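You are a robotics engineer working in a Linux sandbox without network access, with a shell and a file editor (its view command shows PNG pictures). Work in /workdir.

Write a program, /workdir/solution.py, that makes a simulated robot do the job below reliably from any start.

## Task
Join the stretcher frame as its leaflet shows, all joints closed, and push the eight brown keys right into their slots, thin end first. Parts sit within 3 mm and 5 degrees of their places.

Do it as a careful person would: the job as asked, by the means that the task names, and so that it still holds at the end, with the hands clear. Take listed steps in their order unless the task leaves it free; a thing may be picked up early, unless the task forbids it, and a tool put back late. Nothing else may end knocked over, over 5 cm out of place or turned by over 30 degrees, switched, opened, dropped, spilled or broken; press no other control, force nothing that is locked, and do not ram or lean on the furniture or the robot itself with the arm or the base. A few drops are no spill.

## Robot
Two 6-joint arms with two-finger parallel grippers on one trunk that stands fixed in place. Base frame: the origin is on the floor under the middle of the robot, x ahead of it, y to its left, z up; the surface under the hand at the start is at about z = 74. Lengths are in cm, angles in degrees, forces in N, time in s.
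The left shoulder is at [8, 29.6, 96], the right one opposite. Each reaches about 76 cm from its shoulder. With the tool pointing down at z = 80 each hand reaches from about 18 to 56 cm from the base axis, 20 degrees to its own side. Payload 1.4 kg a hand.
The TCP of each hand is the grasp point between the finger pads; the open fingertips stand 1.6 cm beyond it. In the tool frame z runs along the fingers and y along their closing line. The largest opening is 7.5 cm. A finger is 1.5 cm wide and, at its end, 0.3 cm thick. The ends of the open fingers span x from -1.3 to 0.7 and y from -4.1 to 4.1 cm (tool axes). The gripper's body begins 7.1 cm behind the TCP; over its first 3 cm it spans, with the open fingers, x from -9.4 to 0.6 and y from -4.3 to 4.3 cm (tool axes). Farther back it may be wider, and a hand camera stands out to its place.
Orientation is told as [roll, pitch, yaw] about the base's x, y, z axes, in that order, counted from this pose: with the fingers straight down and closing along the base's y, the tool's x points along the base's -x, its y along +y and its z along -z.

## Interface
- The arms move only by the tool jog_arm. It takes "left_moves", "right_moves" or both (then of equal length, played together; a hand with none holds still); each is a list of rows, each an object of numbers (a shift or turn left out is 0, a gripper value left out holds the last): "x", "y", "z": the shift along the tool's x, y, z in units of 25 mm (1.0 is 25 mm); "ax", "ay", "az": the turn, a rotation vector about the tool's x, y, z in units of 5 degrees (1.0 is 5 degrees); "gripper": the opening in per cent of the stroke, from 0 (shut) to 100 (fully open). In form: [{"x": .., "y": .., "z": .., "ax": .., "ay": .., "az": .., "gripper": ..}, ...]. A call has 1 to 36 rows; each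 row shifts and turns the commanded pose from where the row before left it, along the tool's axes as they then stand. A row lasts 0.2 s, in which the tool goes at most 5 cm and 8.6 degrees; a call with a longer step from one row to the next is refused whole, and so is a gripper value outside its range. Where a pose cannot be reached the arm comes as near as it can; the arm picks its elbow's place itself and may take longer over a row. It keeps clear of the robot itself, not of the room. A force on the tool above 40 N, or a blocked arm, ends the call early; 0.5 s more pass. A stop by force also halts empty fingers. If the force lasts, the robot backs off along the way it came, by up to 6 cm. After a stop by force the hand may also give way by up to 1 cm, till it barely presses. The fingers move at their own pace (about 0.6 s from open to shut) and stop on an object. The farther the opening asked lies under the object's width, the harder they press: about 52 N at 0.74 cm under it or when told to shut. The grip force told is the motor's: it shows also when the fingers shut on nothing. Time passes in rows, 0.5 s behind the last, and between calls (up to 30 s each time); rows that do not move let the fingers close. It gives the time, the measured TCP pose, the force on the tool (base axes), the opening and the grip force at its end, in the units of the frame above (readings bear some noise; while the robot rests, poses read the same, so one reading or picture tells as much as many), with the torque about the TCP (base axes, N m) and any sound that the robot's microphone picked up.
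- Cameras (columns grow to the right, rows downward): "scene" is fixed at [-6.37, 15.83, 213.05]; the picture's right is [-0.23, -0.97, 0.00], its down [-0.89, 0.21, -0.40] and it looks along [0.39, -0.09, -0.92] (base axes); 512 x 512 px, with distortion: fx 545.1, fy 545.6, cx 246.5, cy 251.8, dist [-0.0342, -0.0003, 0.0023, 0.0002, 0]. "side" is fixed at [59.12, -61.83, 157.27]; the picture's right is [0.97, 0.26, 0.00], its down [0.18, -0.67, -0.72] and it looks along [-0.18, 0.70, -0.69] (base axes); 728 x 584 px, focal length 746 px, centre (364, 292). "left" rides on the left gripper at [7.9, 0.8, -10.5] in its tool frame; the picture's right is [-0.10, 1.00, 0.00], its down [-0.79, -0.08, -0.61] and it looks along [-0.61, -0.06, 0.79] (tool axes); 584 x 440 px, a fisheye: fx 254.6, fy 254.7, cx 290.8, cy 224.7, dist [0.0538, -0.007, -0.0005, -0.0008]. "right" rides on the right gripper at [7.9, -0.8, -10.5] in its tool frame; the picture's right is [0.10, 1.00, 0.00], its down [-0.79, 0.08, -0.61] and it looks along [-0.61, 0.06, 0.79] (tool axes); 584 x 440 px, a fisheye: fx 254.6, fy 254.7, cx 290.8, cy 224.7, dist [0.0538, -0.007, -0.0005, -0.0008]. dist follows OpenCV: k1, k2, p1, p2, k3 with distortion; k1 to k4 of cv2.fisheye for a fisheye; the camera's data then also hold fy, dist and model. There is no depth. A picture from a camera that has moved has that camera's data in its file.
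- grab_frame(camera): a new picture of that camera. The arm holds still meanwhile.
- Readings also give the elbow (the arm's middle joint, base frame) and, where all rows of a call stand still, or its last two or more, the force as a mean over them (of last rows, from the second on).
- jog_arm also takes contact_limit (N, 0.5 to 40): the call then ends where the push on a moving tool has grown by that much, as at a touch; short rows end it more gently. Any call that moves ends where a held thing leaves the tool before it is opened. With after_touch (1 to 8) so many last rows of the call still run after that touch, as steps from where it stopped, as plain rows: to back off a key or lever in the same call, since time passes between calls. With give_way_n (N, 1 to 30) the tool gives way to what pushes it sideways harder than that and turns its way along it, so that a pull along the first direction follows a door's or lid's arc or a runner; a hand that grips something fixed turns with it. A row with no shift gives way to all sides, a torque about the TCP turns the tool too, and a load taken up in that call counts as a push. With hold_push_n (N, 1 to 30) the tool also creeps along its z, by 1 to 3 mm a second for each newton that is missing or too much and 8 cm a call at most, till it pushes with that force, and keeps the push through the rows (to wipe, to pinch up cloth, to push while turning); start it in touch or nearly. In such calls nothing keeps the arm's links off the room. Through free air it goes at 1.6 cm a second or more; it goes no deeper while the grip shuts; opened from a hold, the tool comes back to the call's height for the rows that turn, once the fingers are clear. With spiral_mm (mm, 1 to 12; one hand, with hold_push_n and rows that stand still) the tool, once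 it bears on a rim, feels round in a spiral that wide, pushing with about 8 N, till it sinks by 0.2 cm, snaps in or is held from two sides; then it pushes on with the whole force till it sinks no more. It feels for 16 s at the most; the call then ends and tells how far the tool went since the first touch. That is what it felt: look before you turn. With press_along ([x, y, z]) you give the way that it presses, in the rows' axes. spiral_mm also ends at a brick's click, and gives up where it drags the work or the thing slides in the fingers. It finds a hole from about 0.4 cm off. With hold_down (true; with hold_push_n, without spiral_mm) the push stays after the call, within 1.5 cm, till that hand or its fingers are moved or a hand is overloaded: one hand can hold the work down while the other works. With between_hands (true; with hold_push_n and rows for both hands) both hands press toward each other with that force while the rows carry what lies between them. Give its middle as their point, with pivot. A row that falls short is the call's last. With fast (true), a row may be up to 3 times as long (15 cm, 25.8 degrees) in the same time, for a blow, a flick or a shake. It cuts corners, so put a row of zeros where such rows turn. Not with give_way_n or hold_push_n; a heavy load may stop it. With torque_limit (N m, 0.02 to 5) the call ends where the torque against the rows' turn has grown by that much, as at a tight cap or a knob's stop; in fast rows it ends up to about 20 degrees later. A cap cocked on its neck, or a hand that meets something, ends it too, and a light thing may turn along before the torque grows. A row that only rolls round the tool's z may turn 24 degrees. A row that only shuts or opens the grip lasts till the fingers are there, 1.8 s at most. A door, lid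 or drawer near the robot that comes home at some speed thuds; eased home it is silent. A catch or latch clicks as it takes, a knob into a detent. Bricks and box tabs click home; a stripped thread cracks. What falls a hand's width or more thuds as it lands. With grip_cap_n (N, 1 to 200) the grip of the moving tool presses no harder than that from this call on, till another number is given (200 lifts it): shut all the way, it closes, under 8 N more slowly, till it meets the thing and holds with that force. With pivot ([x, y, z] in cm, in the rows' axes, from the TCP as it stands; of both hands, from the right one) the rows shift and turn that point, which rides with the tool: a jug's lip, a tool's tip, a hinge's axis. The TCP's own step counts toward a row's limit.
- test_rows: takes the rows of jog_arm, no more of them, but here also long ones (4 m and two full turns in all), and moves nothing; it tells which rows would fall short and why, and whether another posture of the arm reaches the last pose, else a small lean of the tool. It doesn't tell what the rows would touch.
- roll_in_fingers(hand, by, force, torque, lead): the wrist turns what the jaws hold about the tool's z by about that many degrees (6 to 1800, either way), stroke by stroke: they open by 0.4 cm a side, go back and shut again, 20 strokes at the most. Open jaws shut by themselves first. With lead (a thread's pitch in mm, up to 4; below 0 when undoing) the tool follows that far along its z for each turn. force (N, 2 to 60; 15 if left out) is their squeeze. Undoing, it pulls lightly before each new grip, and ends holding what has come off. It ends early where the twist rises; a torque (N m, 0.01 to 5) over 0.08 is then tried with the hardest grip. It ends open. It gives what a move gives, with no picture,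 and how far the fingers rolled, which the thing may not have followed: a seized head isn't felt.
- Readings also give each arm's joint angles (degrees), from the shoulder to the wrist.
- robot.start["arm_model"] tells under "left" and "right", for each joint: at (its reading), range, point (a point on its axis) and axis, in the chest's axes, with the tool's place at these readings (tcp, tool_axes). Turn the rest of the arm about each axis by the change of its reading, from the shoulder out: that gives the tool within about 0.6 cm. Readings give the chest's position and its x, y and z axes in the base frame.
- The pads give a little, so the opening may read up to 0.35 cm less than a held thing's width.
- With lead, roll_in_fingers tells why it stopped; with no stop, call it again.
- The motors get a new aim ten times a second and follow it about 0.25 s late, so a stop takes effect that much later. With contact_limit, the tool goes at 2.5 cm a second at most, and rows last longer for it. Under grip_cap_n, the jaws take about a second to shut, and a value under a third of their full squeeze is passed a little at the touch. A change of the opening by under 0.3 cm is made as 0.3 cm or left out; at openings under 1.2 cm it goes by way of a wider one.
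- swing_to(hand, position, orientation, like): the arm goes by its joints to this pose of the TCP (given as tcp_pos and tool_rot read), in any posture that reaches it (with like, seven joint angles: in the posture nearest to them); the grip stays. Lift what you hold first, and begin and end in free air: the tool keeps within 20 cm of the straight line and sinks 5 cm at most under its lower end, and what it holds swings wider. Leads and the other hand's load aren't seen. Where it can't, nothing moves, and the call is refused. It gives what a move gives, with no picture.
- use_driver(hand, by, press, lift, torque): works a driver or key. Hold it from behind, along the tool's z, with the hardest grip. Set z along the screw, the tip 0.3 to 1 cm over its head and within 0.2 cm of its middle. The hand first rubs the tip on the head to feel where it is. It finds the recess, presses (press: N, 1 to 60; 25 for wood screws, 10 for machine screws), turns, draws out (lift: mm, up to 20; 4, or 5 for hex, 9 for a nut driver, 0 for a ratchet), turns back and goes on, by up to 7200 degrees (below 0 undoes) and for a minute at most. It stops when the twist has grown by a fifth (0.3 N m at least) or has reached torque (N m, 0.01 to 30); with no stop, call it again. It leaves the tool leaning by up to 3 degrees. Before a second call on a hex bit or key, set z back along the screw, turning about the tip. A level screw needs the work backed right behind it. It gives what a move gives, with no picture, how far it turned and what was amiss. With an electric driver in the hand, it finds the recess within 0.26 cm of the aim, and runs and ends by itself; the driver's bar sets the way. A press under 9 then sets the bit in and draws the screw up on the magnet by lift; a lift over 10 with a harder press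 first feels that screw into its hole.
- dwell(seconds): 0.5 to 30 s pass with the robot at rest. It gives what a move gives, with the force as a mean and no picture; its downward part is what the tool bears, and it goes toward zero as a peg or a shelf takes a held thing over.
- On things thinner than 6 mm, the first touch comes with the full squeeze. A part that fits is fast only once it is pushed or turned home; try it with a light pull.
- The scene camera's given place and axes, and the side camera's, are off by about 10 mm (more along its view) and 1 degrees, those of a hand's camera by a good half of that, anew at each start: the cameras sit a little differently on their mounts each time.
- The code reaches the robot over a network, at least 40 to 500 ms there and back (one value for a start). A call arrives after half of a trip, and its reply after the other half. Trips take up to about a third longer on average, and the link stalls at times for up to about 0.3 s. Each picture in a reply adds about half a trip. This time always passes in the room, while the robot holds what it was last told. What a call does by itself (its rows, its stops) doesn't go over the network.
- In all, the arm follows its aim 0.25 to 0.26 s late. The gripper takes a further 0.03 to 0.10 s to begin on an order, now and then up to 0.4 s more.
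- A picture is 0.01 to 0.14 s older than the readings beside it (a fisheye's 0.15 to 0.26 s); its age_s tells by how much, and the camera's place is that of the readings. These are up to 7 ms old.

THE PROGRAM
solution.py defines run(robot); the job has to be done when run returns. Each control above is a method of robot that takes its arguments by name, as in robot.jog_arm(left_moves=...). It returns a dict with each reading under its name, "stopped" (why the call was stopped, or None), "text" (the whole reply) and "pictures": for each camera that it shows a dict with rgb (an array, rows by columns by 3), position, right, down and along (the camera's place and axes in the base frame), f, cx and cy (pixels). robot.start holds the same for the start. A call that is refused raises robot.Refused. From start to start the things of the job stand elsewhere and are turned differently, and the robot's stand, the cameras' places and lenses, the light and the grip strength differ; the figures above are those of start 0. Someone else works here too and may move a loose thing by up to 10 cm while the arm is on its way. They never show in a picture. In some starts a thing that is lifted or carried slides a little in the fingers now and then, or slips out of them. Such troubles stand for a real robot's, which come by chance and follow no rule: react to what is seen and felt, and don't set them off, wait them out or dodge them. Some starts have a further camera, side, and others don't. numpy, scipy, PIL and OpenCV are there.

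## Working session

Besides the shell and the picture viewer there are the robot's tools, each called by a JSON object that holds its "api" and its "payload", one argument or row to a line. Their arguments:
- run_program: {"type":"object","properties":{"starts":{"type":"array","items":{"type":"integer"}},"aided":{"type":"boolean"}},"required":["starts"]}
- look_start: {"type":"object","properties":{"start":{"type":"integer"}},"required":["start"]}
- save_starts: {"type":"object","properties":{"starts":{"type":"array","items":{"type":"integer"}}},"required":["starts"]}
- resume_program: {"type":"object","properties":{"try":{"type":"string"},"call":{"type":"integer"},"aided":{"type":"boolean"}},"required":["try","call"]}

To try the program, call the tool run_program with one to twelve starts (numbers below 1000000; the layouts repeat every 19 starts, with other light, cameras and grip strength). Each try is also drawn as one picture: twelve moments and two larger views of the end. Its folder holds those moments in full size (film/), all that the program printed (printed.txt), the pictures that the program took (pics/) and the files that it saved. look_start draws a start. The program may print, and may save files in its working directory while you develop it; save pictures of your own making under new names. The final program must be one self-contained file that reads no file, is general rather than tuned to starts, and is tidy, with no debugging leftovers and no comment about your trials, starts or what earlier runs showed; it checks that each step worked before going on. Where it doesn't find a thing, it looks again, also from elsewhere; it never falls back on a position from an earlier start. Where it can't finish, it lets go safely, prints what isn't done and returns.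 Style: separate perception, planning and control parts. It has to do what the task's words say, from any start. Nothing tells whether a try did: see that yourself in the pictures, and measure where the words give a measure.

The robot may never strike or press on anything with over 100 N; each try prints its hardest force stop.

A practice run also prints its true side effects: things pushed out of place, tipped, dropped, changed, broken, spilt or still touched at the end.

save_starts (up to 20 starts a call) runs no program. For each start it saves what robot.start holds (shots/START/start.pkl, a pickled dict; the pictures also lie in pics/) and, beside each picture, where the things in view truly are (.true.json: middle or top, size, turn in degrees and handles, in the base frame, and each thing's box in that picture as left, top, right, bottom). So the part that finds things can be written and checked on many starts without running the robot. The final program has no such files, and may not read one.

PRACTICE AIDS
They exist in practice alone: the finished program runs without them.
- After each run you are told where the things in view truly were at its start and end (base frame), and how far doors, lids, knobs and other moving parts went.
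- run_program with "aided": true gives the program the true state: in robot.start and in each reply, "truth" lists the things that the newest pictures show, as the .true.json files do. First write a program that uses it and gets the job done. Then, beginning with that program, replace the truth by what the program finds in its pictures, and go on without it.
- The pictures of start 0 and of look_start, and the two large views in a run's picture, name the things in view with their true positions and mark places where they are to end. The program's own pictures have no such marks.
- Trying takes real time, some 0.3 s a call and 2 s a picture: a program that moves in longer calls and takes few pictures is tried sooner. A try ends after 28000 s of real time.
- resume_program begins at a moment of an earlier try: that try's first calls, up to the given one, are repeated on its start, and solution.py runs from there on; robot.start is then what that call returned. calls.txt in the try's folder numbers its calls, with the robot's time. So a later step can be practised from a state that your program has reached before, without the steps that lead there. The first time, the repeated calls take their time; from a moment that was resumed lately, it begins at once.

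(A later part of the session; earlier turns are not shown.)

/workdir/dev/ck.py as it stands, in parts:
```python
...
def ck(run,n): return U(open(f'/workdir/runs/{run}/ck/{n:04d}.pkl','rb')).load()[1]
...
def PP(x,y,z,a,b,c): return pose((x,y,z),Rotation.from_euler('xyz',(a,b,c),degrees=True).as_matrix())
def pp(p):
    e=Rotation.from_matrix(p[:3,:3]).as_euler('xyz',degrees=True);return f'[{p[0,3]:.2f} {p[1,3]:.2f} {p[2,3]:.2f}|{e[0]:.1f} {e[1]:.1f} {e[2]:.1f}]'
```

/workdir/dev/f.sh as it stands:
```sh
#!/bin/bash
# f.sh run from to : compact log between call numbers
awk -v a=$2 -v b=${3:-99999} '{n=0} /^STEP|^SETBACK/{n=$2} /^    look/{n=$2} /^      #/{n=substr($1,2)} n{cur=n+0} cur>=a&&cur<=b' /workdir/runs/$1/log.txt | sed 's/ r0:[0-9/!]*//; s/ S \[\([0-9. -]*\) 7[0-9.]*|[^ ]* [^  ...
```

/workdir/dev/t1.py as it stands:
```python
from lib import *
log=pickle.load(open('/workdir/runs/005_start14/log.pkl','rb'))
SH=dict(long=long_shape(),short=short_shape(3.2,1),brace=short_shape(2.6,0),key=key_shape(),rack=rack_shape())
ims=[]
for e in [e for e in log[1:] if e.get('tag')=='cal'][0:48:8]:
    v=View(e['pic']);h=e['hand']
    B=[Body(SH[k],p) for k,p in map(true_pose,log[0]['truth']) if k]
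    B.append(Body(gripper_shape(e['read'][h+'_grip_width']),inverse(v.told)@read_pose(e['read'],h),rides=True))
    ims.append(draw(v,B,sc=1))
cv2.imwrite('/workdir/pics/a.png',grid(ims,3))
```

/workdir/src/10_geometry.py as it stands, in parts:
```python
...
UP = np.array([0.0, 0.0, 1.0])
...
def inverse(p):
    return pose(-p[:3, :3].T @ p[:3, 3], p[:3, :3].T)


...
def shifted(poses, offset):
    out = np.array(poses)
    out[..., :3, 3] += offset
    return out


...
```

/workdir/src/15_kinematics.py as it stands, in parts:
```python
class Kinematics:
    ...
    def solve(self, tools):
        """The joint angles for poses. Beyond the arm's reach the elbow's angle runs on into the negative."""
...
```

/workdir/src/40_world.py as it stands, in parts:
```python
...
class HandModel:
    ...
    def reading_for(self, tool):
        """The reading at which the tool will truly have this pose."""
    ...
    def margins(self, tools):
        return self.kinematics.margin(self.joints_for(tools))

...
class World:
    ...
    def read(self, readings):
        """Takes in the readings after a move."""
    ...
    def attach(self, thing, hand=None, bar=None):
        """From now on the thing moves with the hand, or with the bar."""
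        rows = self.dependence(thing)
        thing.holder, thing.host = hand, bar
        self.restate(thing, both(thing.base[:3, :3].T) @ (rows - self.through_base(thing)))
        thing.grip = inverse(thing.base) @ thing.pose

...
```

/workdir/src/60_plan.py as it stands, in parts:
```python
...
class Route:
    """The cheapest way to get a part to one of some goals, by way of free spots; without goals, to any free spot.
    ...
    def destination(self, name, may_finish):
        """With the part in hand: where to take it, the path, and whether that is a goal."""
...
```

```bash
cd /workdir && cat src/80_job*; cat dev/harness.py; cat dev/all.sh
```

```text
# ======================================================================================
# The job
# ======================================================================================

MOST_STEPS = 160
SURE_FACING = 1.5


class Job:
    """Does, step by step, the first thing on the leaflet that is not yet seen to be done."""

    def __init__(self, robot):
        self.eyes = Eyes(robot)
        self.world, self.planner = self.eyes.world, Planner(self.eyes)
        self.skills = Skills(robot, self.planner)
        self.tries = Counter()
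        self.frame = None           # known once the stamped bar lies at the site
        self.checked = False        # nothing was touched since the last look over the whole frame
        self.keying = False         # the frame was seen to be closed, so the keys are next

    def may_try(self, limit, *what):
        self.tries[what] += 1
        return self.tries[what] <= limit

    def run(self):
        try:
            for _ in range(MOST_STEPS):
                try:
                    self.skills.recover(self.frame)
                    if not (self.find_parts() or self.get_acquainted() or self.join() or self.key_up() or self.close_up()):
                        break
                except Setback as setback:
                    self.note(setback)
        except GiveUp as reason:
            print("Stopped:", reason)
        self.finish()

    def note(self, setback):
        if not self.may_try(40, "setback"):
            raise GiveUp(setback)

    def find_parts(self):
        """Looks for a lost part: where it last was, from the fixed camera, and then all over the bench."""
        for thing in self.world.all:
            if thing.lost and self.may_try(16, "find", thing):
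                turn = self.tries["find", thing]
                near = thing if thing.pose is not None else self.world.rack
                if turn % 4 == 2 or self.eyes.terrain is None:
                    self.skills.survey()
                elif turn in (1, 3, 7) and near.pose is not None:
                    self.skills.view(apply(level(near.pose, TABLE_Z), lattice((-8, 0, 8), (-8, 0, 8), [0])), height=88.0)
                else:
                    areas = lattice((38, 58), (-25, -5, 15, 35, 50), [TABLE_Z])
                    self.skills.view(areas[7 * turn % len(areas)] + lattice((-8, 0, 8), (-8, 0, 8), [0]), height=90.0)
                for other in self.world.things:
                    del self.tries["find", other]
                return True
            if thing.lost and thing.shape is not KEY:
                raise GiveUp("a part can't be found")
        return False

    def get_acquainted(self):
        """Looks closely at the parts with both hands, which also shows the arms' errors; then chooses the site."""
        world, eyes = self.world, self.eyes
        if self.planner.site is not None:
            return False
        for name, things in (("right", world.keys), ("left", world.longs + world.pieces)):
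            if self.may_try(3, "first looks", name):
                points = np.array([thing.pose[:3, 3] for thing in things if not thing.lost] or [world.rack.pose[:3, 3]])
                self.skills.view(points, names=[name], height=92.0 - 2 * self.tries["first looks", name])
                return True
        for thing in world.longs + world.pieces:
            known = eyes.stamp_known() if thing.shape is LONG else eyes.brace_known()
            if not known and self.may_try(2, "kind", thing):
                self.skills.view(apply(thing.pose, footprint(thing.shape) * (1, 1, -1)))
                return True
            if self.see_holes(thing, "first"):
                return True
        self.skills.survey()
        self.planner.choose_site()
        return True

    def see_holes(self, bar, occasion):
        """Looks at the face in which a bar's holes are believed to be, unless they were seen."""
        if bar.shape is BRACE or bar.facing >= SURE_FACING or not self.may_try(3, "holes", bar, occasion):
            return False
        holes = bar.shape.holes[np.abs(bar.shape.holes[:, 0]) < CORNER_AT - 1]
        self.skills.view(apply(bar.pose, holes), bar.pose[:3, 1], height=84.0)
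        return True

    def join(self):
        """The stamped bar, the short bars, the brace and the other long bar, in this order."""
        planner, frame = self.planner, Frame(self.world)
        stamped, closing = frame.stamped, frame.closing
        frame.keep_solid()
        off = difference(stamped.pose, planner.site)
        begun = any(map(frame.entered, frame.pieces)) and self.frame
        placed = begun or (norm(off[:2]) < (2.0 if self.frame else 0.4) and abs(off[5]) < (6 if self.frame else 1.5))
        self.frame, planner.joined = (frame, frame.bars()) if placed else (None, [])
        planner.joined += [key for key in frame.keys if key.host]
        if not begun and closing in planner.lying_in(planner.lanes() + zones_at(LONG, planner.site)):
            return self.bring(closing, [[planner.waiting_place()]])
        if not placed:
            return self.bring(stamped, [[planner.site]])
        if not frame.entered(closing):
            if self.see_holes(stamped, "laid"):
                return True
            for piece in frame.pieces:
                if not frame.lined_up(piece, STAGING_GAP + 1.0):
                    return self.bring(piece, [[frame.place_of(piece, STAGING_GAP)]])
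                if not frame.entered(piece):
                    return self.see_holes(piece, "laid") or self.slide(piece)
            piece = frame.astray()
            if piece and self.may_try(3, "straighten", piece, self.tries["slide", closing]):
                return self.slide(piece)
            if not frame.lined_up(closing, planner.wait - FRAME_DEPTH + 4):
                return self.bring(closing, [[planner.waiting_place()], [frame.place_of(closing, STAGING_GAP + 0.5)]])
            return self.see_holes(closing, "laid") or self.slide(closing)
        if not self.keying:
            self.keying = not self.close_up()
            return True
        return frame.openness() > 0.8 and self.may_try(8, "press again") and self.slide(closing)

    def close_up(self):
        """Looks over the frame, corner by corner, and presses it shut if a joint is open."""
        frame = self.frame
        if not self.checked:
            self.skills.jolt(frame)
            for side in (1, -1):
                self.skills.view(apply(frame.stamped.pose, lattice(side * np.array([13.2, 18.4]), (1.6, 15.2), [1])))
            self.checked = True
            return True
        return frame.openness() > 0.15 and self.may_try(3, "press", self.keying) and self.slide(frame.closing)

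    def slide(self, bar):
        frame = self.frame
        if not self.may_try(20, "slide", bar):
            raise GiveUp("a joint does not close")
        self.checked = False
        way = np.array([frame.place_of(bar, gap) for gap in np.linspace(0, frame.misfit(bar).gap, 4)])
        ends = [Zone(where, np.array([SHORT_HALF if bar.shape is not LONG else LONG_HALF, BAR_WIDTH / 2]) + 0.2)
                for where in way]
        grasp = self.planner.hold_for([bar.pose, way[0]], holds_for(bar.shape)[0], bar)
        blockers = grasp.blockers + self.planner.lying_in(ends, bar, *frame.pieces, frame.closing)
        if blockers:
            return self.bring(blockers[0], clear=zones_at(bar.shape, way[0]) + zones_at(bar.shape, bar.pose, 1.0))
        self.skills.slide(frame, bar, grasp)
        return True

    def key_up(self):
        """The keys of the long bars, then those of the short bars."""
        frame, planner = self.frame, self.planner
        for number, (slot, depth) in enumerate(zip(frame.slots, frame.depths())):
            key = frame.key_in(slot)
            spare = [key for key in frame.keys if not key.lost and not key.host]
            if depth > KEY_HOME - 0.15 or not (key or spare) or not self.may_try(10, "slot", number):
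                continue
            self.checked = False
            if depth > 1.2:
                grasp = planner.hold_for([slot.key_at(KEY_HOME)], squeezes_for(slot.corner), slot.bar, *frame.keys)
                self.skills.squeeze(frame, slot, key, grasp)
            elif key:
                grasp = planner.hold_for([key.pose, slot.key_at(KEY_ENTRY, True)], holds_for(KEY)[0], *frame.keys)
                self.skills.enter(self.skills.take(key, grasp.name, grasp.hold), frame, slot)
            else:
                key = min(spare, key=lambda k: norm(k.pose[:2, 3] - slot.key_at(0)[:2, 3]) + 20 * k.pose[2, 3]
                          + 30 * self.tries["take", k])
                self.bring(key, [[slot.key_at(KEY_READY, True), slot.key_at(KEY_ENTRY, True)]], slot=slot)
            return True
        return False

    def bring(self, thing, goals=(), clear=(), slot=None):
        """One step toward getting a part to a goal or, without goals, out of the zones to keep clear."""
        planner, skills = self.planner, self.skills
        if len(clear) > 12:
            raise GiveUp("the parts block each other")
        if goals and thing.shape is not KEY:
            zones = zones_at(thing.shape, goals[0][0])
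            for blocker in planner.lying_in(zones, thing):
                return self.bring(blocker, clear=zones)
        route = Route(planner, thing, goals, clear)
        most_skew = max(23 - 7 * self.tries["take", thing], 8)
        plan = route.grasp(most_skew)
        if not plan and thing.shape is KEY:
            self.tries["take", thing] += 1
            skills.view(thing.pose[None, :3, 3])
            raise Setback("a key can't be taken where it lies")
        plan = plan or planner.pull_for(thing, most_skew)
        if plan.blockers:
            around = [Zone(thing.pose, thing.shape.half[:2] + (2, 5))]
            return self.bring(plan.blockers[0], clear=[*clear, *around])
        if isinstance(plan, Pull):
            skills.pull(thing, plan)
            return True
        self.tries["take", thing] += 1
        arm = skills.take(thing, plan.name, plan.hold)
        skills.lift(arm)
        del self.tries["take", thing]
        where, path, is_goal = route.destination(plan.name, thing.shape is not KEY or not plan.hold.skew)
        skills.carry(arm, path)
        if is_goal and slot:
            skills.enter(arm, self.frame, slot)
        else:
            skills.lay(arm, where)
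        return True

    def finish(self):
        """Leaves the hands empty and clear, and tells what is not done."""
        for _ in range(3):
            try:
                self.skills.recover(self.frame)
                self.skills.park(*HANDS)
                break
            except Setback:
                continue
        frame = self.frame
        if not frame or not all(map(frame.entered, frame.homes)):
            print("Not done: the frame is not joined, and the keys are not in.")
            return
        missing = (frame.depths() < KEY_HOME - 0.3).sum()
        if frame.openness() > 0.3:
            print("Not done: a joint is not closed.")
        if missing:
            print(f"Not done: {missing} of the keys are not right in.")


def run(robot):
    Job(robot).run()
# ---------------- development harness (not part of the final program) ----------------
import pickle,time,json,io,os,sys,traceback
np.set_printoptions(precision=2,suppress=True,linewidth=200)
LOG=open('log.txt','w',buffering=1)
def say(*a): print(*a,file=LOG)
def pp(p):
    e=Rotation.from_matrix(p[:3,:3]).as_euler('xyz',degrees=True);return f'[{p[0,3]:.2f} {p[1,3]:.2f} {p[2,3]:.2f}|{e[0]:.1f} {e[1]:.1f} {e[2]:.1f}]'
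class Spy:
    def __init__(s,robot): s.robot=robot;s.n=0;s.start=robot.start;s.Refused=robot.Refused;s.last=robot.start;s.truth=None
    def __getattr__(s,name):
        f=getattr(s.robot,name)
        def g(**k):
            s.n+=1;r=f(**k);s.truth=r.get('truth') or s.truth
            if name=='jog_arm':
                s.last=r;h='left' if 'left_moves' in k else 'right'
                extra=[l for l in r['text'].split('\n') if l and not l.startswith(('left_','right_','chest','clock','left joints','right joints','stops so far','truth'))]
                say(f"      #{s.n} {h[0]} n={len(k[h+'_moves'])} t={r['clock']} p={r[h+'_tcp_pos']} r={r[h+'_tool_rot']} F={r[h+'_ft_force']} w={r[h+'_grip_width']} g={r[h+'_grip_force']}",'EVENT '+str(extra) if extra else '')
            return r
        return g
SHAPES=dict(LONG=LONG,SHORT=SHORT,BRACE=BRACE,KEY=KEY,RACK=RACK)
class _P(pickle.Pickler):
    def persistent_id(s,o):
        if isinstance(o,Spy): return ('robot',)
        if isinstance(o,Shape):
            for k,v in SHAPES.items():
                if v is o: return ('g',k)
        if isinstance(o,type) and globals().get(o.__name__) is o and o.__module__==World.__module__: return ('g',o.__name__)
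class _U(pickle.Unpickler):
    def persistent_load(s,p): return s.robot if p[0]=='robot' else globals()[p[1]]
JOB=None;SPY=None
def nm(t):
    W=JOB.world
    return {LONG:'S' if t is max(W.longs,key=lambda b:b.stamp) else 'L',SHORT:'s',BRACE:'b',KEY:'k',RACK:'r'}[t.shape]+str(W.all.index(t))
def show(a):
    if isinstance(a,Thing): return nm(a)+(pp(a.pose) if a.pose is not None else '')
    if isinstance(a,Arm): return a.name
    if isinstance(a,Hold): z=a.tool[:3,2];return f'hold(at{a.tool[0,3]+1.6*z[0]:.1f} flip{int(a.tool[0,0]>0)} p{np.degrees(np.arcsin(z[0])):.0f} sk{a.skew})'
    if isinstance(a,(Grasp,Pull)): return a.name+' '+show(a.hold)+f' c{a.cost:.1f}'
    if isinstance(a,Slot): return f'slot({nm(a.bar)},{a.at})'
    if isinstance(a,np.ndarray): return pp(a) if a.shape==(4,4) else str(a.mean(0)) if a.ndim==2 else str(a)
    if isinstance(a,(str,float,int)): return str(a)
    return ''
def truth_of(t):
    names={LONG:'stretcher bar',SHORT:'short',BRACE:'brace',KEY:'canvas key',RACK:'key rest'}
    c=[x for x in SPY.truth or [] if names[t.shape] in x['name'] and (t.shape is not LONG or 'short' not in x['name'])]
    if not c: return ''
    x=min(c,key=lambda x:norm(x['centre']-t.pose[:3,3]));return f" T{x['centre']} {x['yaw']}"
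def dump(view,name):
    im=cv2.resize(view.rgb.astype(np.uint8)[...,::-1],None,fx=2,fy=2,interpolation=cv2.INTER_CUBIC)
    o=getattr(view,'outline',None)
    if o is not None and hasattr(o,'target'):
        for p,k in zip(o.target-o.error[:,None]*o.normals,o.good):
            cv2.circle(im,tuple(np.rint(((p+.5)*2-.5)*16).astype(int).tolist()),14,(255,0,0) if k else (0,0,255),-1,cv2.LINE_AA,4)
    os.makedirs('fit',exist_ok=True);cv2.imwrite(f'fit/{name}.jpg',im,[1,80])
def trace_calls(cls,names,indent):
    for name in names:
        def make(name,f):
            def g(self,*a,**k):
                say(indent+name,*filter(None,map(show,a)));return f(self,*a,**k)
            return g
        setattr(cls,name,make(name,getattr(cls,name)))
trace_calls(Skills,'survey view take lay pull slide line_up ease straighten glide enter advance aim squeeze put_down'.split(),'  ')
trace_calls(Job,['bring','close_up'],' ')
_look=Eyes.look
def look(self,camera):
    t=time.process_time();v=_look(self,camera);W=self.world;dump(v,f'{SPY.n:03d}_{camera}')
    out=f'    look {SPY.n} {camera} {time.process_time()-t:.1f}s '+' '.join(f'{nm(t)}:{t.matched}/{t.shown}'+('' if t in v.seen else '!') for t in W.things if t.shown>5 and (t.shape is not KEY or t.holder or t.share<.6))
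    out+=''.join(' LOST '+nm(t) for t in W.all if t.lost)
    F=JOB.frame
    for t in W.things:
        if t.holder:
            out+=f'\n      held {nm(t)} {pp(t.pose)} grip {pp(t.grip)}{truth_of(t)}'
            if F and t in F.homes and F.lined_up(t,7): out+=f' misfit {np.array(F.misfit(t))} off {F.off_line(t):.2f} S {pp(F.stamped.pose)}'
            if F and t.shape is KEY:
                s=min(F.slots,key=lambda s:norm(s.tip_of(t)))
                if norm(s.tip_of(t))<4: out+=f' tip {s.tip_of(t)} open {F.openness():.2f}'
    say(out);return v
Eyes.look=look
_note=Job.note
def note(self,e):
    say('SETBACK',SPY.n,e,[f.name for f in traceback.extract_tb(e.__traceback__)][1:]);_note(self,e)
Job.note=note
def status():
    F=JOB.frame
    if not F: return ' '.join(f'{nm(t)}({t.pose[0,3]:.1f},{t.pose[1,3]:.1f},{yaw_of(t.pose):.0f})f{t.facing:.1f}' for t in JOB.world.longs+JOB.world.pieces if not t.lost)
    return ' '.join(f'{nm(b)}{np.array(F.misfit(b))}' for b in F.homes if F.lined_up(b,7))+' keys '+' '.join(f'{s.tip_of(F.key_in(s))[0]:.2f}' for s in F.slots if F.key_in(s))
_find=Job.find_parts
def find_parts(self):
    say(f'STEP {SPY.n} t={SPY.last["clock"]}',status());os.makedirs('ck',exist_ok=True)
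    with open(f'ck/{SPY.n:04d}.pkl','wb') as f: _P(f).dump((SPY.n,self))
    if globals().get('STOP_AT') and SPY.n>STOP_AT: raise GiveUp('dev stop')
    return _find(self)
Job.find_parts=find_parts
def run(robot):
    global JOB,SPY
    SPY=Spy(robot);t=time.time()
    try:
        if globals().get('RESUME'):
            u=_U(open(RESUME,'rb'));u.robot=SPY;SPY.n,JOB=u.load()
        else: JOB=Job(SPY)
        JOB.run();say('END',SPY.n,status(),f'{time.time()-t:.0f}s cpu {time.process_time():.0f}')
        robot.grab_frame(camera='scene')
    except Exception:
        say('CRASH',traceback.format_exc());print('CRASH')
cd /workdir/dev; (OMP_NUM_THREADS=1 timeout 560 python3 fake.py 0 1 2 3 4 5 6 7 8 9 > /tmp/a.txt 2>&1 & OMP_NUM_THREADS=1 timeout 560 python3 fake.py 10 11 12 13 14 15 16 17 18 > /tmp/b.txt 2>&1; wait); cat /tmp/a.txt /tmp/b.txt | cut -c1-170 | uniq
```

```bash
cd /workdir && cat dev/k.sh dev/s.sh dev/ck.py; ls runs; du -sh runs; df -h /workdir | tail -1; for s in 3 14 15 16; do echo "== $s"; dev/k.sh 029_start$s | cut -c1-200 | head -24; done
```

```text
#!/bin/bash
# k.sh run : key entries in brief
for d in /workdir/runs/$1*; do echo "== $(basename $d)"; awk '/^  enter/{printf "\n%s %s:",$2,$3;on=1} /^STEP/{on=0} on&&/^  aim/{printf " AIM"} on&&/^  advance/{printf " ADV"} on&&/ tip /{s=$0;sub(/.* tip /,"",s);gsub(/  +/," ",s);sub(/\[ /,"[",s);sub(/ open /,"o",s);gsub(/0\./,".",s);printf " %s",s} END{print ""}' $d/log.txt; done
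#!/bin/bash
# s.sh run : one line per run, with distinct setbacks
for d in /workdir/runs/$1*; do echo "== $(basename $d) $(grep -E '^(END|CRASH)' $d/log.txt | cut -c1-210)"; grep '^SETBACK' $d/log.txt | sed "s/, 'g'//g; s/'//g" | awk '{n=$2;$1="";$2="";k=substr($0,1,60) substr($0,index($0,"["));if(!(k in c)){o[++m]=k};c[k]++;if(c[k]<5)a[k]=a[k]" "n} END{for(i=1;i<=m;i++)print "   " c[o[i]]"x @"a[o[i]]":" o[i]}' | cut -c1-200; done
exec(open('/workdir/dev/lib.py').read())
from PIL import Image
class U(pickle.Unpickler):
    def persistent_load(s,p): return None if p[0]=='robot' else globals()[p[1]]
def ck(run,n): return U(open(f'/workdir/runs/{run}/ck/{n:04d}.pkl','rb')).load()[1]
def picture(run,n):
    num=lambda f:int(os.path.basename(f).split('_')[0]);k=sorted(map(num,glob.glob(f'/workdir/runs/{run}/fit/*'))).index(n);f=sorted((f for f in glob.glob(f'/workdir/runs/{run}/pics/*.png') if num(f)),key=num)[k];p=json.load(open(f[:-3]+'json'));p['rgb']=np.array(Image.open(f).convert('RGB'));return p,f.split('_')[-1][:-4]
def PP(x,y,z,a,b,c): return pose((x,y,z),Rotation.from_euler('xyz',(a,b,c),degrees=True).as_matrix())
def pp(p):
    e=Rotation.from_matrix(p[:3,:3]).as_euler('xyz',degrees=True);return f'[{p[0,3]:.2f} {p[1,3]:.2f} {p[2,3]:.2f}|{e[0]:.1f} {e[1]:.1f} {e[2]:.1f}]'
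002_start14
003_start14
004_start14
005_start0
005_start14
006_start14
007_start14
008_start14
009_start14
010_start14
011_start14
012_start14
013_start14
014_start22
014_start3
015_start14
016_start1
016_start16
017_start1
017_start23
018_start1
018_start16
019_start12
019_start3
020_start19
020_start20
020_start21
020_start22
020_start23
020_start24
020_start25
020_start26
020_start27
020_start28
021_start29
021_start30
021_start31
021_start32
021_start33
021_start34
021_start35
021_start36
021_start37
022_start14
022_start3
023_start14
024_start14
024_start3
025_start14
025_start3
026_start0
026_start14
026_start3
027_start3
028_start0
028_start14
028_start2
028_start3
029_start0
029_start1
029_start14
029_start15
029_start16
029_start2
029_start3
029_start5
030_start3
6.4G	runs
/dev/vda        252G  8.3G   73G  11% /
== 3
== 029_start3

left slot(S1,13.2): [-1.18 .06 .06]o.08 AIM [-.32 -.01 -.24]o.08 ADV [.69 -.01 .13]o.12 ADV [1.74 -.03 .13]o.13
left slot(S1,-13.2): [-1.25 .2 -.29]o.11 AIM [-.33 -.28 .16]o.10 [-.31 -.01 -.03]o.10 ADV [.76 -.04 .26]o.15 ADV [1.55 -.01 .29]o.35
right slot(L2,13.2):
right slot(L2,13.2): [-1.16 .08 -.1 ]o.23 AIM [-.56 .14 -.08]o.24 [-.34 -.07 .1 ]o.24 ADV [.77 .14 .08]o.22 ADV [1.72 .08 .07]o.15
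left slot(L2,-13.2): [-1.26 -. -.01]o.21 AIM [-.32 . .06]o.22 ADV [.69 .04 .05]o.30 ADV [1.79 .02 .04]o.30
right slot(s5,3.2): [-1.3 .05 -.17]o.17 AIM [-.24 -.15 -.39]o.17 [-.33 .11 .11]o.17 ADV [.55 -.06 -.03]o.22 ADV [1.02 .04 -.11]o.23 ADV [1.58 .15 -.21]o.35
right slot(s5,-3.2): [-1.15 -.17 .04]o.56 AIM [-.38 -.3 -.29]o.56 [-.48 .08 .28]o.57 [-.23 .03 .15]o.57 ADV [.81 -.26 -.06]o.60 ADV [1.6 -.25 -. ]o.59
left slot(s3,3.2): [-1.17 -.13 .1 ]o.17 AIM [-.37 -.01 -.09]o.18 ADV [.59 .12 .03]o.17 ADV [1.64 .24 . ]o.18
== 14
== 029_start14

left slot(S2,13.2): [-1.2 .03 .04]o.43 AIM [-.23 .11 .1 ]o.43 ADV [.54 .11 .15]o.40 ADV [1.73 .05 .09]o.36
left slot(S2,-13.2): [-1.26 .01 .03]o.43 AIM [-.19 -.13 -.06]o.43 ADV [.57 -.01 .11]o.45 ADV [1.57 . -.01]o.46
left slot(L1,13.2): [-1.07 -.1 .05]o.48 AIM [-.41 -.24 -.28]o.48 [-.33 .02 .04]o.47 ADV [.78 -.04 -.05]o.42 ADV [1.66 -.04 -.05]o.42
left slot(L1,-13.2): [-1.18 -.01 .14]o.51 AIM [-.11 .09 -.25]o.52 [-.42 .01 .04]o.53 ADV [.79 .06 .17]o.55 ADV [1.79 .06 .05]o.58
left slot(s5,3.2): [-1.18 .18 .04]o.42 AIM [-.45 .07 .07]o.42 ADV [.67 .22 .1 ]o.42 ADV [1.64 .24 .07]o.42
left slot(s5,-3.2): [-1.33 -.01 .2 ]o.71 AIM [-.45 .01 -.32]o.72 [-.23 .1 .01]o.72 ADV [.61 -.2 .09]o.74 ADV [1.7 -.17 .2 ]o.72
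left slot(s3,3.2): [-1.21 -.13 .04]o.65 AIM [-.32 .08 -.06]o.66 ADV [.61 .08 .1 ]o.70 ADV [1.74 .24 .03]o.70
left slot(s3,-3.2): [-1.16 -.07 .03]o.74 AIM [-.39 .1 -.12]o.75 ADV [.77 -.14 .13]o.75 ADV [1.72 -.31 .12]o.77
== 15
== 029_start15

left slot(S1,13.2): [-.95 .1 .09]o.11 AIM [-.41 .17 -. ]o.12 [-.41 -.05 -.04]o.13 ADV [.75 .08 .17]o.14 ADV [1.47 .09 .23]o.32
left slot(S1,-13.2): [-1.25 .04 -.03]o.44 AIM [-.22 -.04 -.17]o.44 ADV [.61 .03 .06]o.38 ADV [1.77 .07 .08]o.37
left slot(L2,13.2): [-1.18 -.14 .04]o.26 AIM [-.18 -.15 -.2 ]o.25 [-.53 .07 .16]o.25 [-.24 -.01 .03]o.24 ADV [.68 -.06 -.11]o.39 ADV [1.63 -.01 -.02]o.48
left slot(L2,-13.2): [-1.19 .01 -.01]o.34 AIM [-.21 .02 -.26]o.34 [-.4 -.08 .07]o.33 ADV [.9 .04 .1 ]o.34 ADV [1.69 .01 .03]o.33
left slot(s5,3.2): [-1.28 .04 .07]o.46 AIM [-.54 .11 -.08]o.46 [-.3 -.02 -.09]o.47 [-.31 -.11 -.02]o.47 ADV [-.07 .14 .24]o.50 [-.53 -.12 .04]o.50 AIM [-.36 .26 . ]o.50 [-.42 -.06 -.51]o.50 [-.31 -.09
left slot(s5,-3.2): [-1.21 .05 -.08]o.22 AIM [-.34 .07 -.03]o.22 ADV [.76 .01 .11]o.25 ADV [1.67 -.2 .1 ]o.23
left slot(s3,3.2): [-1.3 .1 -.07]o.23 AIM [-.3 .02 -.12]o.24 ADV [.54 .18 .09]o.32 ADV [1.74 .23 .13]o.32
left slot(s3,-3.2): [-1.12 .05 .14]o.42 AIM [-.41 -.01 -.15]o.37 ADV [.71 -.05 .05]o.38 ADV [1.79 -.21 .11]o.37
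== 16
== 029_start16

left slot(S1,13.2): [-1.21 .09 -.07]o.08 AIM [-.3 -.06 .04]o.09 ADV [.49 -.12 -.11]o.08 ADV [1.55 -.13 -.07]o.12
right slot(S1,-13.2): [-1.35 .16 -.18]o.18 AIM [-.27 .07 .02]o.18 ADV [.6 -.02 .12]o.30 ADV [1.61 .11 .12]o.34
right slot(L2,13.2): [-1.22 -.05 -.2 ]o.37 AIM [-.22 .21 -.32]o.37 [-.49 -.02 .03]o.37 ADV [.75 -.04 .09]o.49 ADV [1.57 .01 -. ]o.52
left slot(L2,-13.2): [-1.5 -. .25]o.54 AIM [-.22 -.02 -.27]o.54 [-.15 -.04 .1 ]o.54 ADV [.56 -.04 .1 ]o.54 ADV [1.56 -.01 -.01]o.52
right slot(s3,3.2): [-1.29 .03 -.01]o.55 AIM [-.42 -.11 -.26]o.56 [-.28 -.06 .01]o.57 ADV [-.09 .18 .13]o.64 [-.58 .07 .2 ]o.63 AIM [-.52 .08 -.13]o.62 [-.29 -.24 -.5 ]o.62 [-.25 .01 -.14]o.62 ADV [-.
right slot(s3,3.2): [-1.18 -.16 .03]o.56 AIM [-.48 .06 -.21]o.56 [-.22 -.09 -.13]o.56 [-.25 .01 .11]o.56 ADV [.67 .09 .05]o.56 ADV [1.65 .22 .04]o.58
right slot(s3,-3.2): [-1.31 -.06 .03]o.65 AIM [-.31 -.2 -.08]o.65 [-.31 .02 .14]o.66 ADV [.66 -.22 .01]o.66 ADV [1.53 -.18 -.05]o.67
left slot(s4,3.2): [-1.22 -.14 .17]o.21 AIM [-.42 .26 -.39]o.21 [-.36 .02 .12]o.21 ADV [.74 .24 -.1 ]o.20 ADV [1.73 .26 -.08]o.18
left slot(s4,-3.2):
```

```bash
cd /workdir && rm -rf runs/00* runs/01* runs/02[0-8]* ; dev/s.sh 029; for s in 15 16; do dev/k.sh 029_start$s | awk 'length>200' | cut -c1-900; done; dev/k.sh 029_start1/ | tail -8 | cut -c1-600; cat dev/fake.py | head -150
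```

```text
== 029_start0 END 985 s3[ 0.03  0.09 -0.2 ] s5[ 0.09  0.09 -0.07] b4[-0.    0.1   0.07] L2[0.12 0.13 0.02] keys 2.36 2.50 2.40 2.40 2.39 2.41 2.35 2.41 1524s cpu 115
   1x @ 869:  a key does not go in [key_up, bring, enter][key_up, bring, enter]
== 029_start1 END 696 b3[ 0.37  1.17 -2.09] keys 2.43 1205s cpu 82
   2x @ 23 37:  right hand out of reach, approached as far as the arm can [get_acquainted, see_holes, view, reach, move, play, send]
   1x @ 94:  the fingers are blocked [join, bring, take, descend][join, bring, take, descend]
== 029_start14 END 1031 s3[ 0.19  0.07 -1.13] s5[ 0.18  0.09 -1.24] b4[ 0.24  0.07 -1.21] L1[ 0.38  0.16 -0.  ] keys 2.34 2.36 2.40 2.40 2.42 2.39 2.40 2.41 1614s cpu 117
   1x @ 665:  the part has moved [key_up, bring, take, hover][key_up, bring, take, hover]
== 029_start15 END 1056 s3[ 0.25  0.13 -1.7 ] s5[ 0.22  0.14 -1.72] b4[ 0.32  0.15 -1.74] L2[0.48 0.24 0.08] keys 2.27 2.40 2.39 2.39 2.41 2.39 2.41 2.39 1630s cpu 117
   1x @ 24:  right hand out of reach, approached as far as the arm can [get_acquainted, see_holes, view, reach, move, play, send]
== 029_start16 END 1139 s3[-0.32  0.11  1.82] s4[-0.27  0.12  1.82] b5[-0.28  0.13  1.75] L2[-0.53  0.18  0.1 ] keys 2.16 2.26 2.37 2.34 2.40 2.39 2.41 1828s cpu 143
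   2x @ 105 305:  the part has slid in the fingers [join, bring, lift, look_[join, bring, lift, look_at_load]
   1x @ 113:  the fingers are blocked [join, bring, take, descend][join, bring, take, descend]
   1x @ 121:  stopped in row 9 (right hand): the force on the tool chang[join, bring, take, descend, steer, nudge, play, send]
   1x @ 322:  the part has slid in the fingers [join, bring, carry, look[join, bring, carry, look_at_load]
   1x @ 695:  a key does not go in [key_up, bring, enter][key_up, bring, enter]
   1x @ 959:  the fingers are blocked [key_up, bring, enter, descend][key_up, bring, enter, descend]
   8x @ 965 967 969 971:  a key cant be taken where it lies [key_up, bring][key_up, bring]
   6x @ 1133 1133 1133 1133:  no hand reaches the part [key_up, hold_for][key_up, hold_for]
== 029_start2 END 969 s3[-0.03  0.07  0.04] s4[-0.01  0.03 -0.03] b5[-0.06  0.03  0.11] L1[-0.01  0.1   0.05] keys 2.50 2.39 2.42 2.28 2.41 2.42 2.38 2.41 1484s cpu 118
== 029_start3 END 863 s3[ 0.24  0.08 -1.68] s5[ 0.24  0.13 -1.8 ] b4[ 0.24  0.12 -1.66] L2[0.49 0.18 0.05] keys 2.32 2.54 2.43 2.45 2.42 2.41 2.44 1462s cpu 110
   1x @ 402:  the arm would be stretched [key_up, bring, enter, steer, n[key_up, bring, enter, steer, nudge, play]
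   12x @ 697 700 769 772:  left hand out of reach, approached as far as the arm can [[key_up, bring, take, hover, reach, move, play, send]
== 029_start5 END 1407 S1(50.7,16.2,-85)f8.0 L2(26.9,16.1,-89)f7.6 b3(35.5,-8.5,-1)f0.0 s4(41.4,2.7,4)f0.0 s5(58.8,28.8,-71)f8.0 2074s cpu 226
   1x @ 109:  the part has moved [join, bring, take, hover][join, bring, take, hover]
   1x @ 160:  stopped in row 6 (left hand): the held thing left the tool[join, bring, carry, move, play, send]
   2x @ 254 742:  left hand out of reach, approached as far as the arm can [[join, slide, slide, line_up, steer, nudge, play, send]
   4x @ 451 557 665 957:  the arm would be stretched [join, slide, slide, line_up, s[join, slide, slide, line_up, steer, nudge, play]
   1x @ 975:  stopped in row 7 (right hand): the held thing left the too[join, bring, bring, carry, move, play, send]
   32x @ 993 1006 1017 1029:  the part has slid in the fingers [join, bring, bring, lift[join, bring, bring, lift, look_at_load]
left slot(s5,3.2): [-1.28 .04 .07]o.46 AIM [-.54 .11 -.08]o.46 [-.3 -.02 -.09]o.47 [-.31 -.11 -.02]o.47 ADV [-.07 .14 .24]o.50 [-.53 -.12 .04]o.50 AIM [-.36 .26 . ]o.50 [-.42 -.06 -.51]o.50 [-.31 -.09 -.29]o.50 ADV [.72 .26 -.07]o.48 ADV [1.69 .3 -.11]o.48
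right slot(s3,3.2): [-1.29 .03 -.01]o.55 AIM [-.42 -.11 -.26]o.56 [-.28 -.06 .01]o.57 ADV [-.09 .18 .13]o.64 [-.58 .07 .2 ]o.63 AIM [-.52 .08 -.13]o.62 [-.29 -.24 -.5 ]o.62 [-.25 .01 -.14]o.62 ADV [-.11 .05 -.2 ]o.62 [-.42 -.03 -.11]o.61 AIM [-.37 -.17 .08]o.62 [-.39 -.08 .41]o.61 ADV [-.1 .21 .49]o.64 [-.43 .1 .56]o.63
== ck
== film
== film.png
== fit
== log.txt
== pics
== printed.txt
== solution.py
"""Offline test of planner + job logic: perfect arms, no pictures."""
import sys;sys.path.insert(0,'/workdir/dev')
from lib import *
import traceback
class Fake:
    class Refused(Exception): pass
    def __init__(s,W):
        s.W=W;s.p={h:W.hands[h].reading.copy() for h in HANDS};s.w={h:7.5 for h in HANDS};s.n=0;s.rows=0;s.minm=99
    def jog_arm(s,**k):
        s.n+=1;h='left' if 'left_moves' in k else 'right';K=s.W.hands[h].kinematics;stop=None
        for r in k[h+'_moves']:
            s.rows+=1
            v=np.array([r.get(a,0) for a in('x','y','z','ax','ay','az')])
            assert norm(v[:3])<=2 and norm(v[3:])<=1.72,r
            s.p[h]=s.p[h]@pose(2.5*v[:3],rot(5*v[3:]))
            j=K.solve(s.p[h]);m=np.minimum(j-K.range[:,0],K.range[:,1]-j).min()
            if m<0 or j[2]<32: print('   LIMIT',h,j,s.p[h][:3,3])
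            if 'gripper' in r:
                s.w[h]=r['gripper']*.075
                if s.w[h]==0:
                    T=s.W.hands[h].tool
                    if s.mode=='squeeze': s.w[h]=5.7
                    elif s.thing is not None: s.w[h]=2*s.thing.shape.corners[0,:,1].max()-.1
        o={'stopped':stop}
        for a in HANDS:
            o[a+'_tcp_pos']=s.p[a][:3,3];o[a+'_tool_rot']=Rotation.from_matrix(s.p[a][:3,:3]@TOOL_DOWN).as_euler('xyz',degrees=True);o[a+'_grip_width']=s.w[a]
        return o
def pp(p): return f'({p[0,3]:.1f},{p[1,3]:.1f},{yaw_of(p):.0f})'
def nm(W,t): return {LONG:'L',SHORT:'s',BRACE:'b',KEY:'k',RACK:'r'}[t.shape].replace('L','S' if t is max(W.longs,key=lambda b:b.stamp) else 'L')+str(W.all.index(t))
def hd(h):
    z=h.tool[:3,2];return f'at{h.tool[0,3]+1.6*z[0]:.0f} p{np.degrees(np.arcsin(z[0])):.0f} sk{h.skew}'
def go(n,verbose):
    E=load_eyes(n);W=E.world;R=Fake(W);R.mode=None;R.thing=None
    J=Job.__new__(Job);J.eyes,J.world,J.planner=E,W,Planner(E);J.skills=Skills(R,J.planner);J.tries=Counter();J.frame=None;J.checked=J.keying=False
    looks=[0];ev=[]
    for t_ in W.all: t_.host=None
    def look(c): looks[0]+=1;return namedtuple("V","seen")(W.things)
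    E.look=look;E.survey=lambda:None
    for b in W.longs+W.pieces:
        if b.facing<1.5:
            tr=[true_pose(t) for t in pickle.load(open(f'/workdir/recs/{n}.pkl','rb'))[1][0][2]['truth']]
            p=min((p for k,p in tr if k),key=lambda p:norm(p[:2,3]-b.pose[:2,3]))
            if p[:3,0]@b.pose[:3,0]<0: b.pose=b.pose@flat(0,0,0,180)
            b.facing=2
    S=J.skills
    def wrapf(name,f):
        o=getattr(S,name)
        def g(*a,**k):
            t=f(*a);ev.append(t)
            if verbose and t: print('  ',t,flush=True)
            return o(*a,**k)
        setattr(S,name,g)
    def tk(t,h,hold): R.mode=None;R.thing=t;return f'{h[0]}:{nm(W,t)}{pp(t.pose)} {hd(hold)}'
    def sq(f,s,k,g): R.mode='squeeze';return f'{g.name[0]}:sq'
    def pl(b,p): R.mode=None;R.thing=None;return f'{p.name[0]}:PULL {nm(W,b)}{pp(b.pose)} {hd(p.hold)} {p.length}'
    wrapf('take',tk);wrapf('squeeze',sq);wrapf('pull',pl);wrapf('lay',lambda a,w:f'>{pp(w)}');wrapf('slide',lambda *a:'slide');wrapf('enter',lambda *a:'>in')
    on=J.note
    def note(e):
        ev.append('SETBACK '+str(e));print('  SETBACK',e,ev[-3:-1],traceback.extract_tb(e.__traceback__)[-1].name,flush=True)
        if J.tries['setback',]>4: raise GiveUp(e)
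        on(e)
    J.note=note
    t=time.time();J.run()
    print(n-19,f'site {pp(J.planner.site)} calls {R.n} looks {looks[0]} rows {R.rows} {time.time()-t:.0f}s takes',sum(':' in e and 'sq' not in e for e in ev),'pulls',sum('PULL' in e for e in ev),'skews',[e.split('sk')[1] for e in ev if ' sk' in e and 'sk0' not in e and 'PULL' not in e],flush=True)
if __name__=='__main__':
    for a in sys.argv[1:]: go(int(a)+19,len(sys.argv)==2)awk: fatal: cannot open file `/workdir/runs/029_start1/calls.txt/log.txt' for reading: Not a directory
awk: fatal: cannot open file `/workdir/runs/029_start1/ck/log.txt' for reading: No such file or directory
awk: fatal: cannot open file `/workdir/runs/029_start1/film/log.txt' for reading: No such file or directory
awk: fatal: cannot open file `/workdir/runs/029_start1/film.png/log.txt' for reading: Not a directory
awk: fatal: cannot open file `/workdir/runs/029_start1/fit/log.txt' for reading: No such file or directory
awk: fatal: cannot open file `/workdir/runs/029_start1/log.txt/log.txt' for reading: Not a directory
awk: fatal: cannot open file `/workdir/runs/029_start1/pics/log.txt' for reading: No such file or directory
awk: fatal: cannot open file `/workdir/runs/029_start1/printed.txt/log.txt' for reading: Not a directory
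awk: fatal: cannot open file `/workdir/runs/029_start1/solution.py/log.txt' for reading: Not a directory
```

```bash
cd /workdir && awk '/^  enter/{c++} c==2' runs/029_start1/log.txt | grep -E '^  [a-z]|^ [a-z]|^STEP|^SETB| tip ' | sed 's/held k[0-9]* \[[^]]*\]//; s/ T\[[^]]*\] [-0-9.]*//' | cut -c1-150 | head -40; echo; W=170 dev/f.sh 029_start16 940 966 | grep -v '#' | cut -c1-200 | head -30
```

```text
  enter left slot(S2,-13.2)
       grip [-1.79 0.01 2.15|-179.7 -15.0 179.4] tip [-1.27  0.3  -0.33] open 0.25
  aim left slot(S2,-13.2) 0.05
       grip [-2.00 -0.03 1.70|-180.0 2.6 -179.8] tip [-0.09 -0.18  1.67] open 0.25
       grip [-1.99 -0.03 1.71|179.9 2.5 -179.9] tip [-0.41  0.04  0.45] open 0.25
       grip [-2.41 -0.01 2.44|179.9 0.7 179.3] tip [ 0.3  0.1 -0.6] open 0.26
  advance left slot(S2,-13.2) [1.   0.06 0.01] 0.32 6
       grip [-2.41 -0.00 2.46|179.9 0.6 179.4] tip [ 0.57  0.   -0.19] open 0.23
  advance left slot(S2,-13.2) [1.18 0.07 0.01] 0.18 5
       grip [-2.37 -0.01 2.43|179.9 0.4 179.5] tip [ 0.54 -0.   -0.16] open 1.50
  advance left slot(S2,-13.2) [1.21 0.07 0.01] 0.18 5
       grip [-2.35 0.01 2.45|-180.0 -0.1 179.2] tip [ 0.54 -0.23 -0.26] open 2.44
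  advance left slot(S2,-13.2) [1.21 0.07 0.01] 0.18 5
       grip [-2.37 0.02 2.45|179.9 0.0 178.8] tip [ 1.28 -0.37 -0.28] open 2.75
STEP 588 t=919.8 s4[ 0.28  2.98 -3.76] s5[ 0.44  0.61 -3.21] b3[ 0.51  1.6  -2.76] L1[ 0.84  1.67 -3.26] keys 2.42 1.43
  slide L1[43.58 25.72 75.70|-0.0 0.1 -86.0] left hold(at3.1 flip0 p0 sk0) c0.2
  take L1[43.58 25.72 75.70|-0.0 0.1 -86.0] left hold(at3.1 flip0 p0 sk0)
  ease left
  glide left 0.5
  glide left -0.45
  glide left -0.45
STEP 616 t=958.5 s5[ 0.26  0.22 -3.79] b3[ 0.36  1.18 -2.2 ] L1[ 1.24  1.21 -3.09] keys 2.42
  slide L1[48.08 26.40 75.70|0.0 0.0 -82.7] left hold(at3.1 flip0 p0 sk0) c0.2
  take L1[48.08 26.40 75.70|0.0 0.0 -82.7] left hold(at3.1 flip0 p0 sk0)
  ease left
  glide left 0.5
  glide left -0.45
  glide left -0.45
STEP 642 t=990.1 s5[ 0.19  0.3  -3.96] b3[ 0.34  1.17 -2.06] keys 2.42
 bring s4[52.98 7.78 75.70|-0.1 -0.0 3.5]
 bring L1[52.14 27.47 75.70|0.0 0.0 -80.0]
  take L1[52.14 27.47 75.70|0.0 0.0 -80.0] left hold(at-2.9 flip0 p12 sk0)
  lay left [53.45 53.60 75.70|0.0 0.0 -0.0]
STEP 659 t=1017.5 s5[ 0.22  0.29 -3.98] b3[ 0.37  1.17 -2.09] keys 2.43
  view [70.06 29.82 74.  ]
STEP 661 t=1022.6 s5[ 0.22  0.29 -3.98] b3[ 0.37  1.17 -2.09] keys 2.43
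  survey
STEP 663 t=1028.8 b3[ 0.37  1.17 -2.09] keys 2.43
  view [70.06 29.82 74.  ]
STEP 665 t=1035.3 b3[ 0.37  1.17 -2.09] keys 2.43

look 942 left 0.3s L2:214/220 s3:84/86 b5:55/55
look 946 left 0.3s L2:224/227 s3:85/85 b5:53/53
look 953 left 0.6s S1:5/6 L2:205/206 s3:85/85 b5:56/56 k11:31/31
held k11 [34.25 -8.15 75.03|0.0 11.8 -120.7] grip [-1.77 -0.02 2.14|-180.0 -11.6 179.7] T[34.0,-9.2,75.1] 149.0
look 956 left 0.4s S1:191/201 L2:177/183 s4:69/80 b5:34/34 k6:10/17 k11:26/31
held k11 [54.21 10.59 79.03|-0.4 0.6 82.2] grip [-1.75 -0.02 2.12|-179.9 -11.8 179.7] T[54.0,9.3,79.1] -8.0 tip [-1.19 -0.05  3.29] open 0.46
enter left slot(s4,-3.2)
SETBACK 959 the fingers are blocked ['key_up','g','bring','g','enter','descend']
put_down left
look 962 left 0.5s S1:176/179 L2:177/184 s4:77/93 b5:30/31 
STEP 963 t=1739.6 s3[-0.21  0.08  1.08] s4[-0.09  0.11  1.05] b5[-0.13  0.13  1.  ] L2[-0.32  0.32  0.45] keys 2.49 2.38 2.36 2.41 2.40 2.39 2.41
bring k11[54.38 10.77 74.25|-0.0 -0.0 82.8]
view [54.38 10.77 74.25]
look 965 left 0.3s S1:189/200 L2:77/79 s3:25/30 s4:67/81 b5:37/41
SETBACK 965 a key can't be taken where it lies ['key_up','g','bring']
STEP 965 t=1747.3 s3[-0.19  0.08  1.18] s4[-0.12  0.21  0.99] b5[-0.19  0.14  1.07] L2[-0.3   0.3   0.51] keys 2.49 2.38 2.36 2.41 2.40 2.39 2.41
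bring k11[54.34 10.76 74.25|0.0 -0.0 82.9]
view [54.34 10.76 74.25]
```

```bash
cd /workdir && W=170 dev/f.sh 029_start16 953 963 | cut -c1-190; ls runs/029_start16/ck | tail -22 | tr '\n' ' '; cat > /tmp/t2.py <<'E'
exec(open('/workdir/dev/ck.py').read())
J=ck('029_start16',963);W=J.world;P=J.planner;h=W.hands['left'];k=W.all[11]
print(pp(P.site),pp(J.frame.stamped.pose))
g=PP(-1.75,-0.02,2.12,-179.9,-11.8,179.7)
kp=PP(54.3,10.7,75.8,0,0,82.5);tool=kp@inverse(g)
h.reading=h.reading_for(tool);h.joints=h.kinematics.solve(h.reading);h.opening=1.7
k.pose=kp;W.attach(k,h)
print(h.joints,h.kinematics.range.T,[h.margins(shifted(tool,z*UP)) for z in (0,1,2,3,4,5)])
R=Route(P,k);print(len(R.spots),np.isfinite(R.to_go).sum())
try: print(pp(R.destination('left',False)[0]))
except Exception as e: print(e)
E
python3 /tmp/t2.py
```

```text
look 953 left 0.6s S1:5/6 L2:205/206 s3:85/85 b5:56/56 k11:31/31
held k11 [34.25 -8.15 75.03|0.0 11.8 -120.7] grip [-1.77 -0.02 2.14|-180.0 -11.6 179.7] T[34.0,-9.2,75.1] 149.0
#954 l n=36 [52.15,5.14,78.9] r=[-3.8,-10.1,68.0] F=[1.5,-1.4,0.7] w=1.74
#955 l n=4 [53.84,6.21,80.91] r=[-3.8,-10.1,80.6] F=[-4.2,2.0,-0.4] w=1.74
look 956 left 0.4s S1:191/201 L2:177/183 s4:69/80 b5:34/34 k6:10/17 k11:26/31
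held k11 [54.21 10.59 79.03|-0.4 0.6 82.2] grip [-1.75 -0.02 2.12|-179.9 -11.8 179.7] T[54.0,9.3,79.1] -8.0 tip [-1.19 -0.05  3.29] open 0.46
enter left slot(s4,-3.2)
#957 l n=8 [53.74,6.23,77.52] r=[-2.8,-10.5,81.0] F=[-0.9,0.6,0.6] w=1.74
#958 l n=1 [53.62,6.31,77.29] r=[-3.1,-11.2,80.9] F=[-2.1,0.8,0.2] w=1.74
#959 l n=1 [54.1,6.11,77.75] r=[-3.6,-10.9,81.0] F=[-3.6,2.0,0.4] w=1.74
SETBACK 959 the fingers are blocked ['key_up','g','bring','g','enter','descend']
put_down left
#960 l n=2 [54.02,6.11,77.7] r=[-3.7,-10.9,81.0] F=[-1.6,1.1,-0.1] w=3.02
#961 l n=1 [54.38,6.12,77.93] r=[-3.9,-10.9,81.2] F=[-2.9,2.1,0.6] w=3.02
look 962 left 0.5s S1:176/179 L2:177/184 s4:77/93 b5:30/31 
#963 l n=7 [53.52,6.79,82.63] r=[-3.4,-11.0,81.2] F=[3.2,-0.9,-0.3] w=3.02
STEP 963 t=1739.6 s3[-0.21  0.08  1.08] s4[-0.09  0.11  1.05] b5[-0.13  0.13  1.  ] L2[-0.32  0.32  0.45] keys 2.49 2.38 2.36 2.41 2.40 2.39 2.41
bring k11[54.38 10.77 74.25|-0.0 -0.0 82.8]
view [54.38 10.77 74.25]
0935.pkl 0963.pkl 0965.pkl 0967.pkl 0969.pkl 0971.pkl 0973.pkl 0975.pkl 0977.pkl 0979.pkl 0984.pkl 1011.pkl 1032.pkl 1037.pkl 1052.pkl 1057.pkl 1077.pkl 1082.pkl 1103.pkl 1109.pkl 1133.pkl 1138.pkl [56.25 -2.00 75.70|0.0 0.0 90.0] [59.35 -2.68 75.68|-0.2 -0.1 88.4]
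[ 25.33  71.24  37.67  70.68 101.18 105.75] [[-148.  -88.    2.  -88.    2. -118.]
 [ 173.  118.  175.   88.  178.  118.]] [np.float64(0.9679663729707428), np.float64(0.3270702134048733), np.float64(-0.4553513190038174), np.float64(-1.409138123952438), np.float64(-2.5842862959760637), np.float64(-4.07592875973476)]
1381 1381
[50.65 4.13 74.25|0.0 0.0 -30.0]
```

```bash
cd /workdir && cat /tmp/t1.py; cat dev/lib.py | head -20; cat dev/sub.py; grep -n "is LONG\|is SHORT\|is BRACE\|is not LONG\|(SHORT, BRACE)\|(LONG, SHORT)\|BAR_Z\|BAR_TOP" src/* | wc -l
```

```text
exec(open('/workdir/dev/ck.py').read())
J=ck('029_start1',542);W=J.world;h=W.hands['left']
p,c=picture('029_start1',569);print({k:v for k,v in p.items() if k!='rgb'})
v=View(p);v.colours=Colours(v)
tool=PP(57.11,13.15,76.57,.3,-18.4,2.7)@inverse(PP(-2,-.03,1.7,-180,2.6,-179.8));v.pose=tool@h.mount
grip=PP(-1.79,0.01,2.15,-179.7,-15.0,179.4)
others=[Body(gripper_shape(1.7,0.05),inverse(h.mount),rides=True,traced=False)]+[t for t in W.things if t.shape is not KEY]
ims=[]
for slip in [None]+list(lattice([0],[0],(0,.5),[0],(0,15,-15),[0])):
    b=snapped(v,KEY,tool@nudged(pose(),np.zeros(6) if slip is None else slip)@grip,others,(.08,.02,.08,.3,1.6,.3) if slip is None else (.8,.03,.4,.3,7.5,.3))
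    print(slip,b.matched,b.shown,round(b.merit,2),pp(inverse(tool)@b.pose),pp(b.pose))
    ims.append(draw(v,[b]+[Body(o.shape,o.pose,o.rides,False) for o in others],sc=4,crop=(240,170,340,300)))
cv2.imwrite('pics/m.png',cv2.convertScaleAbs(grid(ims,4),alpha=2))
import glob,os,pickle,json,sys,time
def source(upto='99'):
    return ''.join(open(f).read() for f in sorted(glob.glob('/workdir/src/*.py')) if os.path.basename(f)[:2]<=upto)
exec(compile(source(os.environ.get('UPTO','99')),'solution','exec'))
def draw(view,bodies,outline=None,sc=2,crop=None):
    im=cv2.resize(view.rgb.astype(np.uint8)[...,::-1],None,fx=sc,fy=sc,interpolation=cv2.INTER_CUBIC)
    o=outline or Outline(view,bodies)
    px=view.pixels(o.points(view,bodies))
    g=getattr(o,'good',np.ones(len(px),bool))
    for p,k in zip(px,g):
        cv2.circle(im,tuple(np.rint(((p+.5)*sc-.5)*16).astype(int).tolist()),16,(255,0,0) if k else (0,0,255),-1,cv2.LINE_AA,4)
    if crop: im=im[crop[1]*sc:crop[3]*sc,crop[0]*sc:crop[2]*sc]
    return im
def grid(ims,cols):
    H=max(i.shape[0] for i in ims);W=max(i.shape[1] for i in ims)
    ims=[cv2.copyMakeBorder(i,0,H-i.shape[0],0,W-i.shape[1],0) for i in ims]
    while len(ims)%cols: ims.append(np.zeros_like(ims[0]))
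    return np.vstack([np.hstack(ims[i:i+cols]) for i in range(0,len(ims),cols)])
def true_pose(t):
    n=t['name'];x,y,z=t['centre'];a=t['yaw']
def sub(p,a,b,n=1):
    import glob
    p=glob.glob('/workdir/src/'+p+'*')[0];s=open(p).read();assert s.count(a)>=1,('MISSING',a);assert n!=1 or s.count(a)==1,('MANY',a);open(p,'w').write(s.replace(a,b))
def between(p,a,b,new):
    import glob
    p=glob.glob('/workdir/src/'+p+'*')[0];s=open(p).read();i=s.index(a);j=s.index(b,i) if b else len(s);open(p,'w').write(s[:i]+new+s[j:])
32
```

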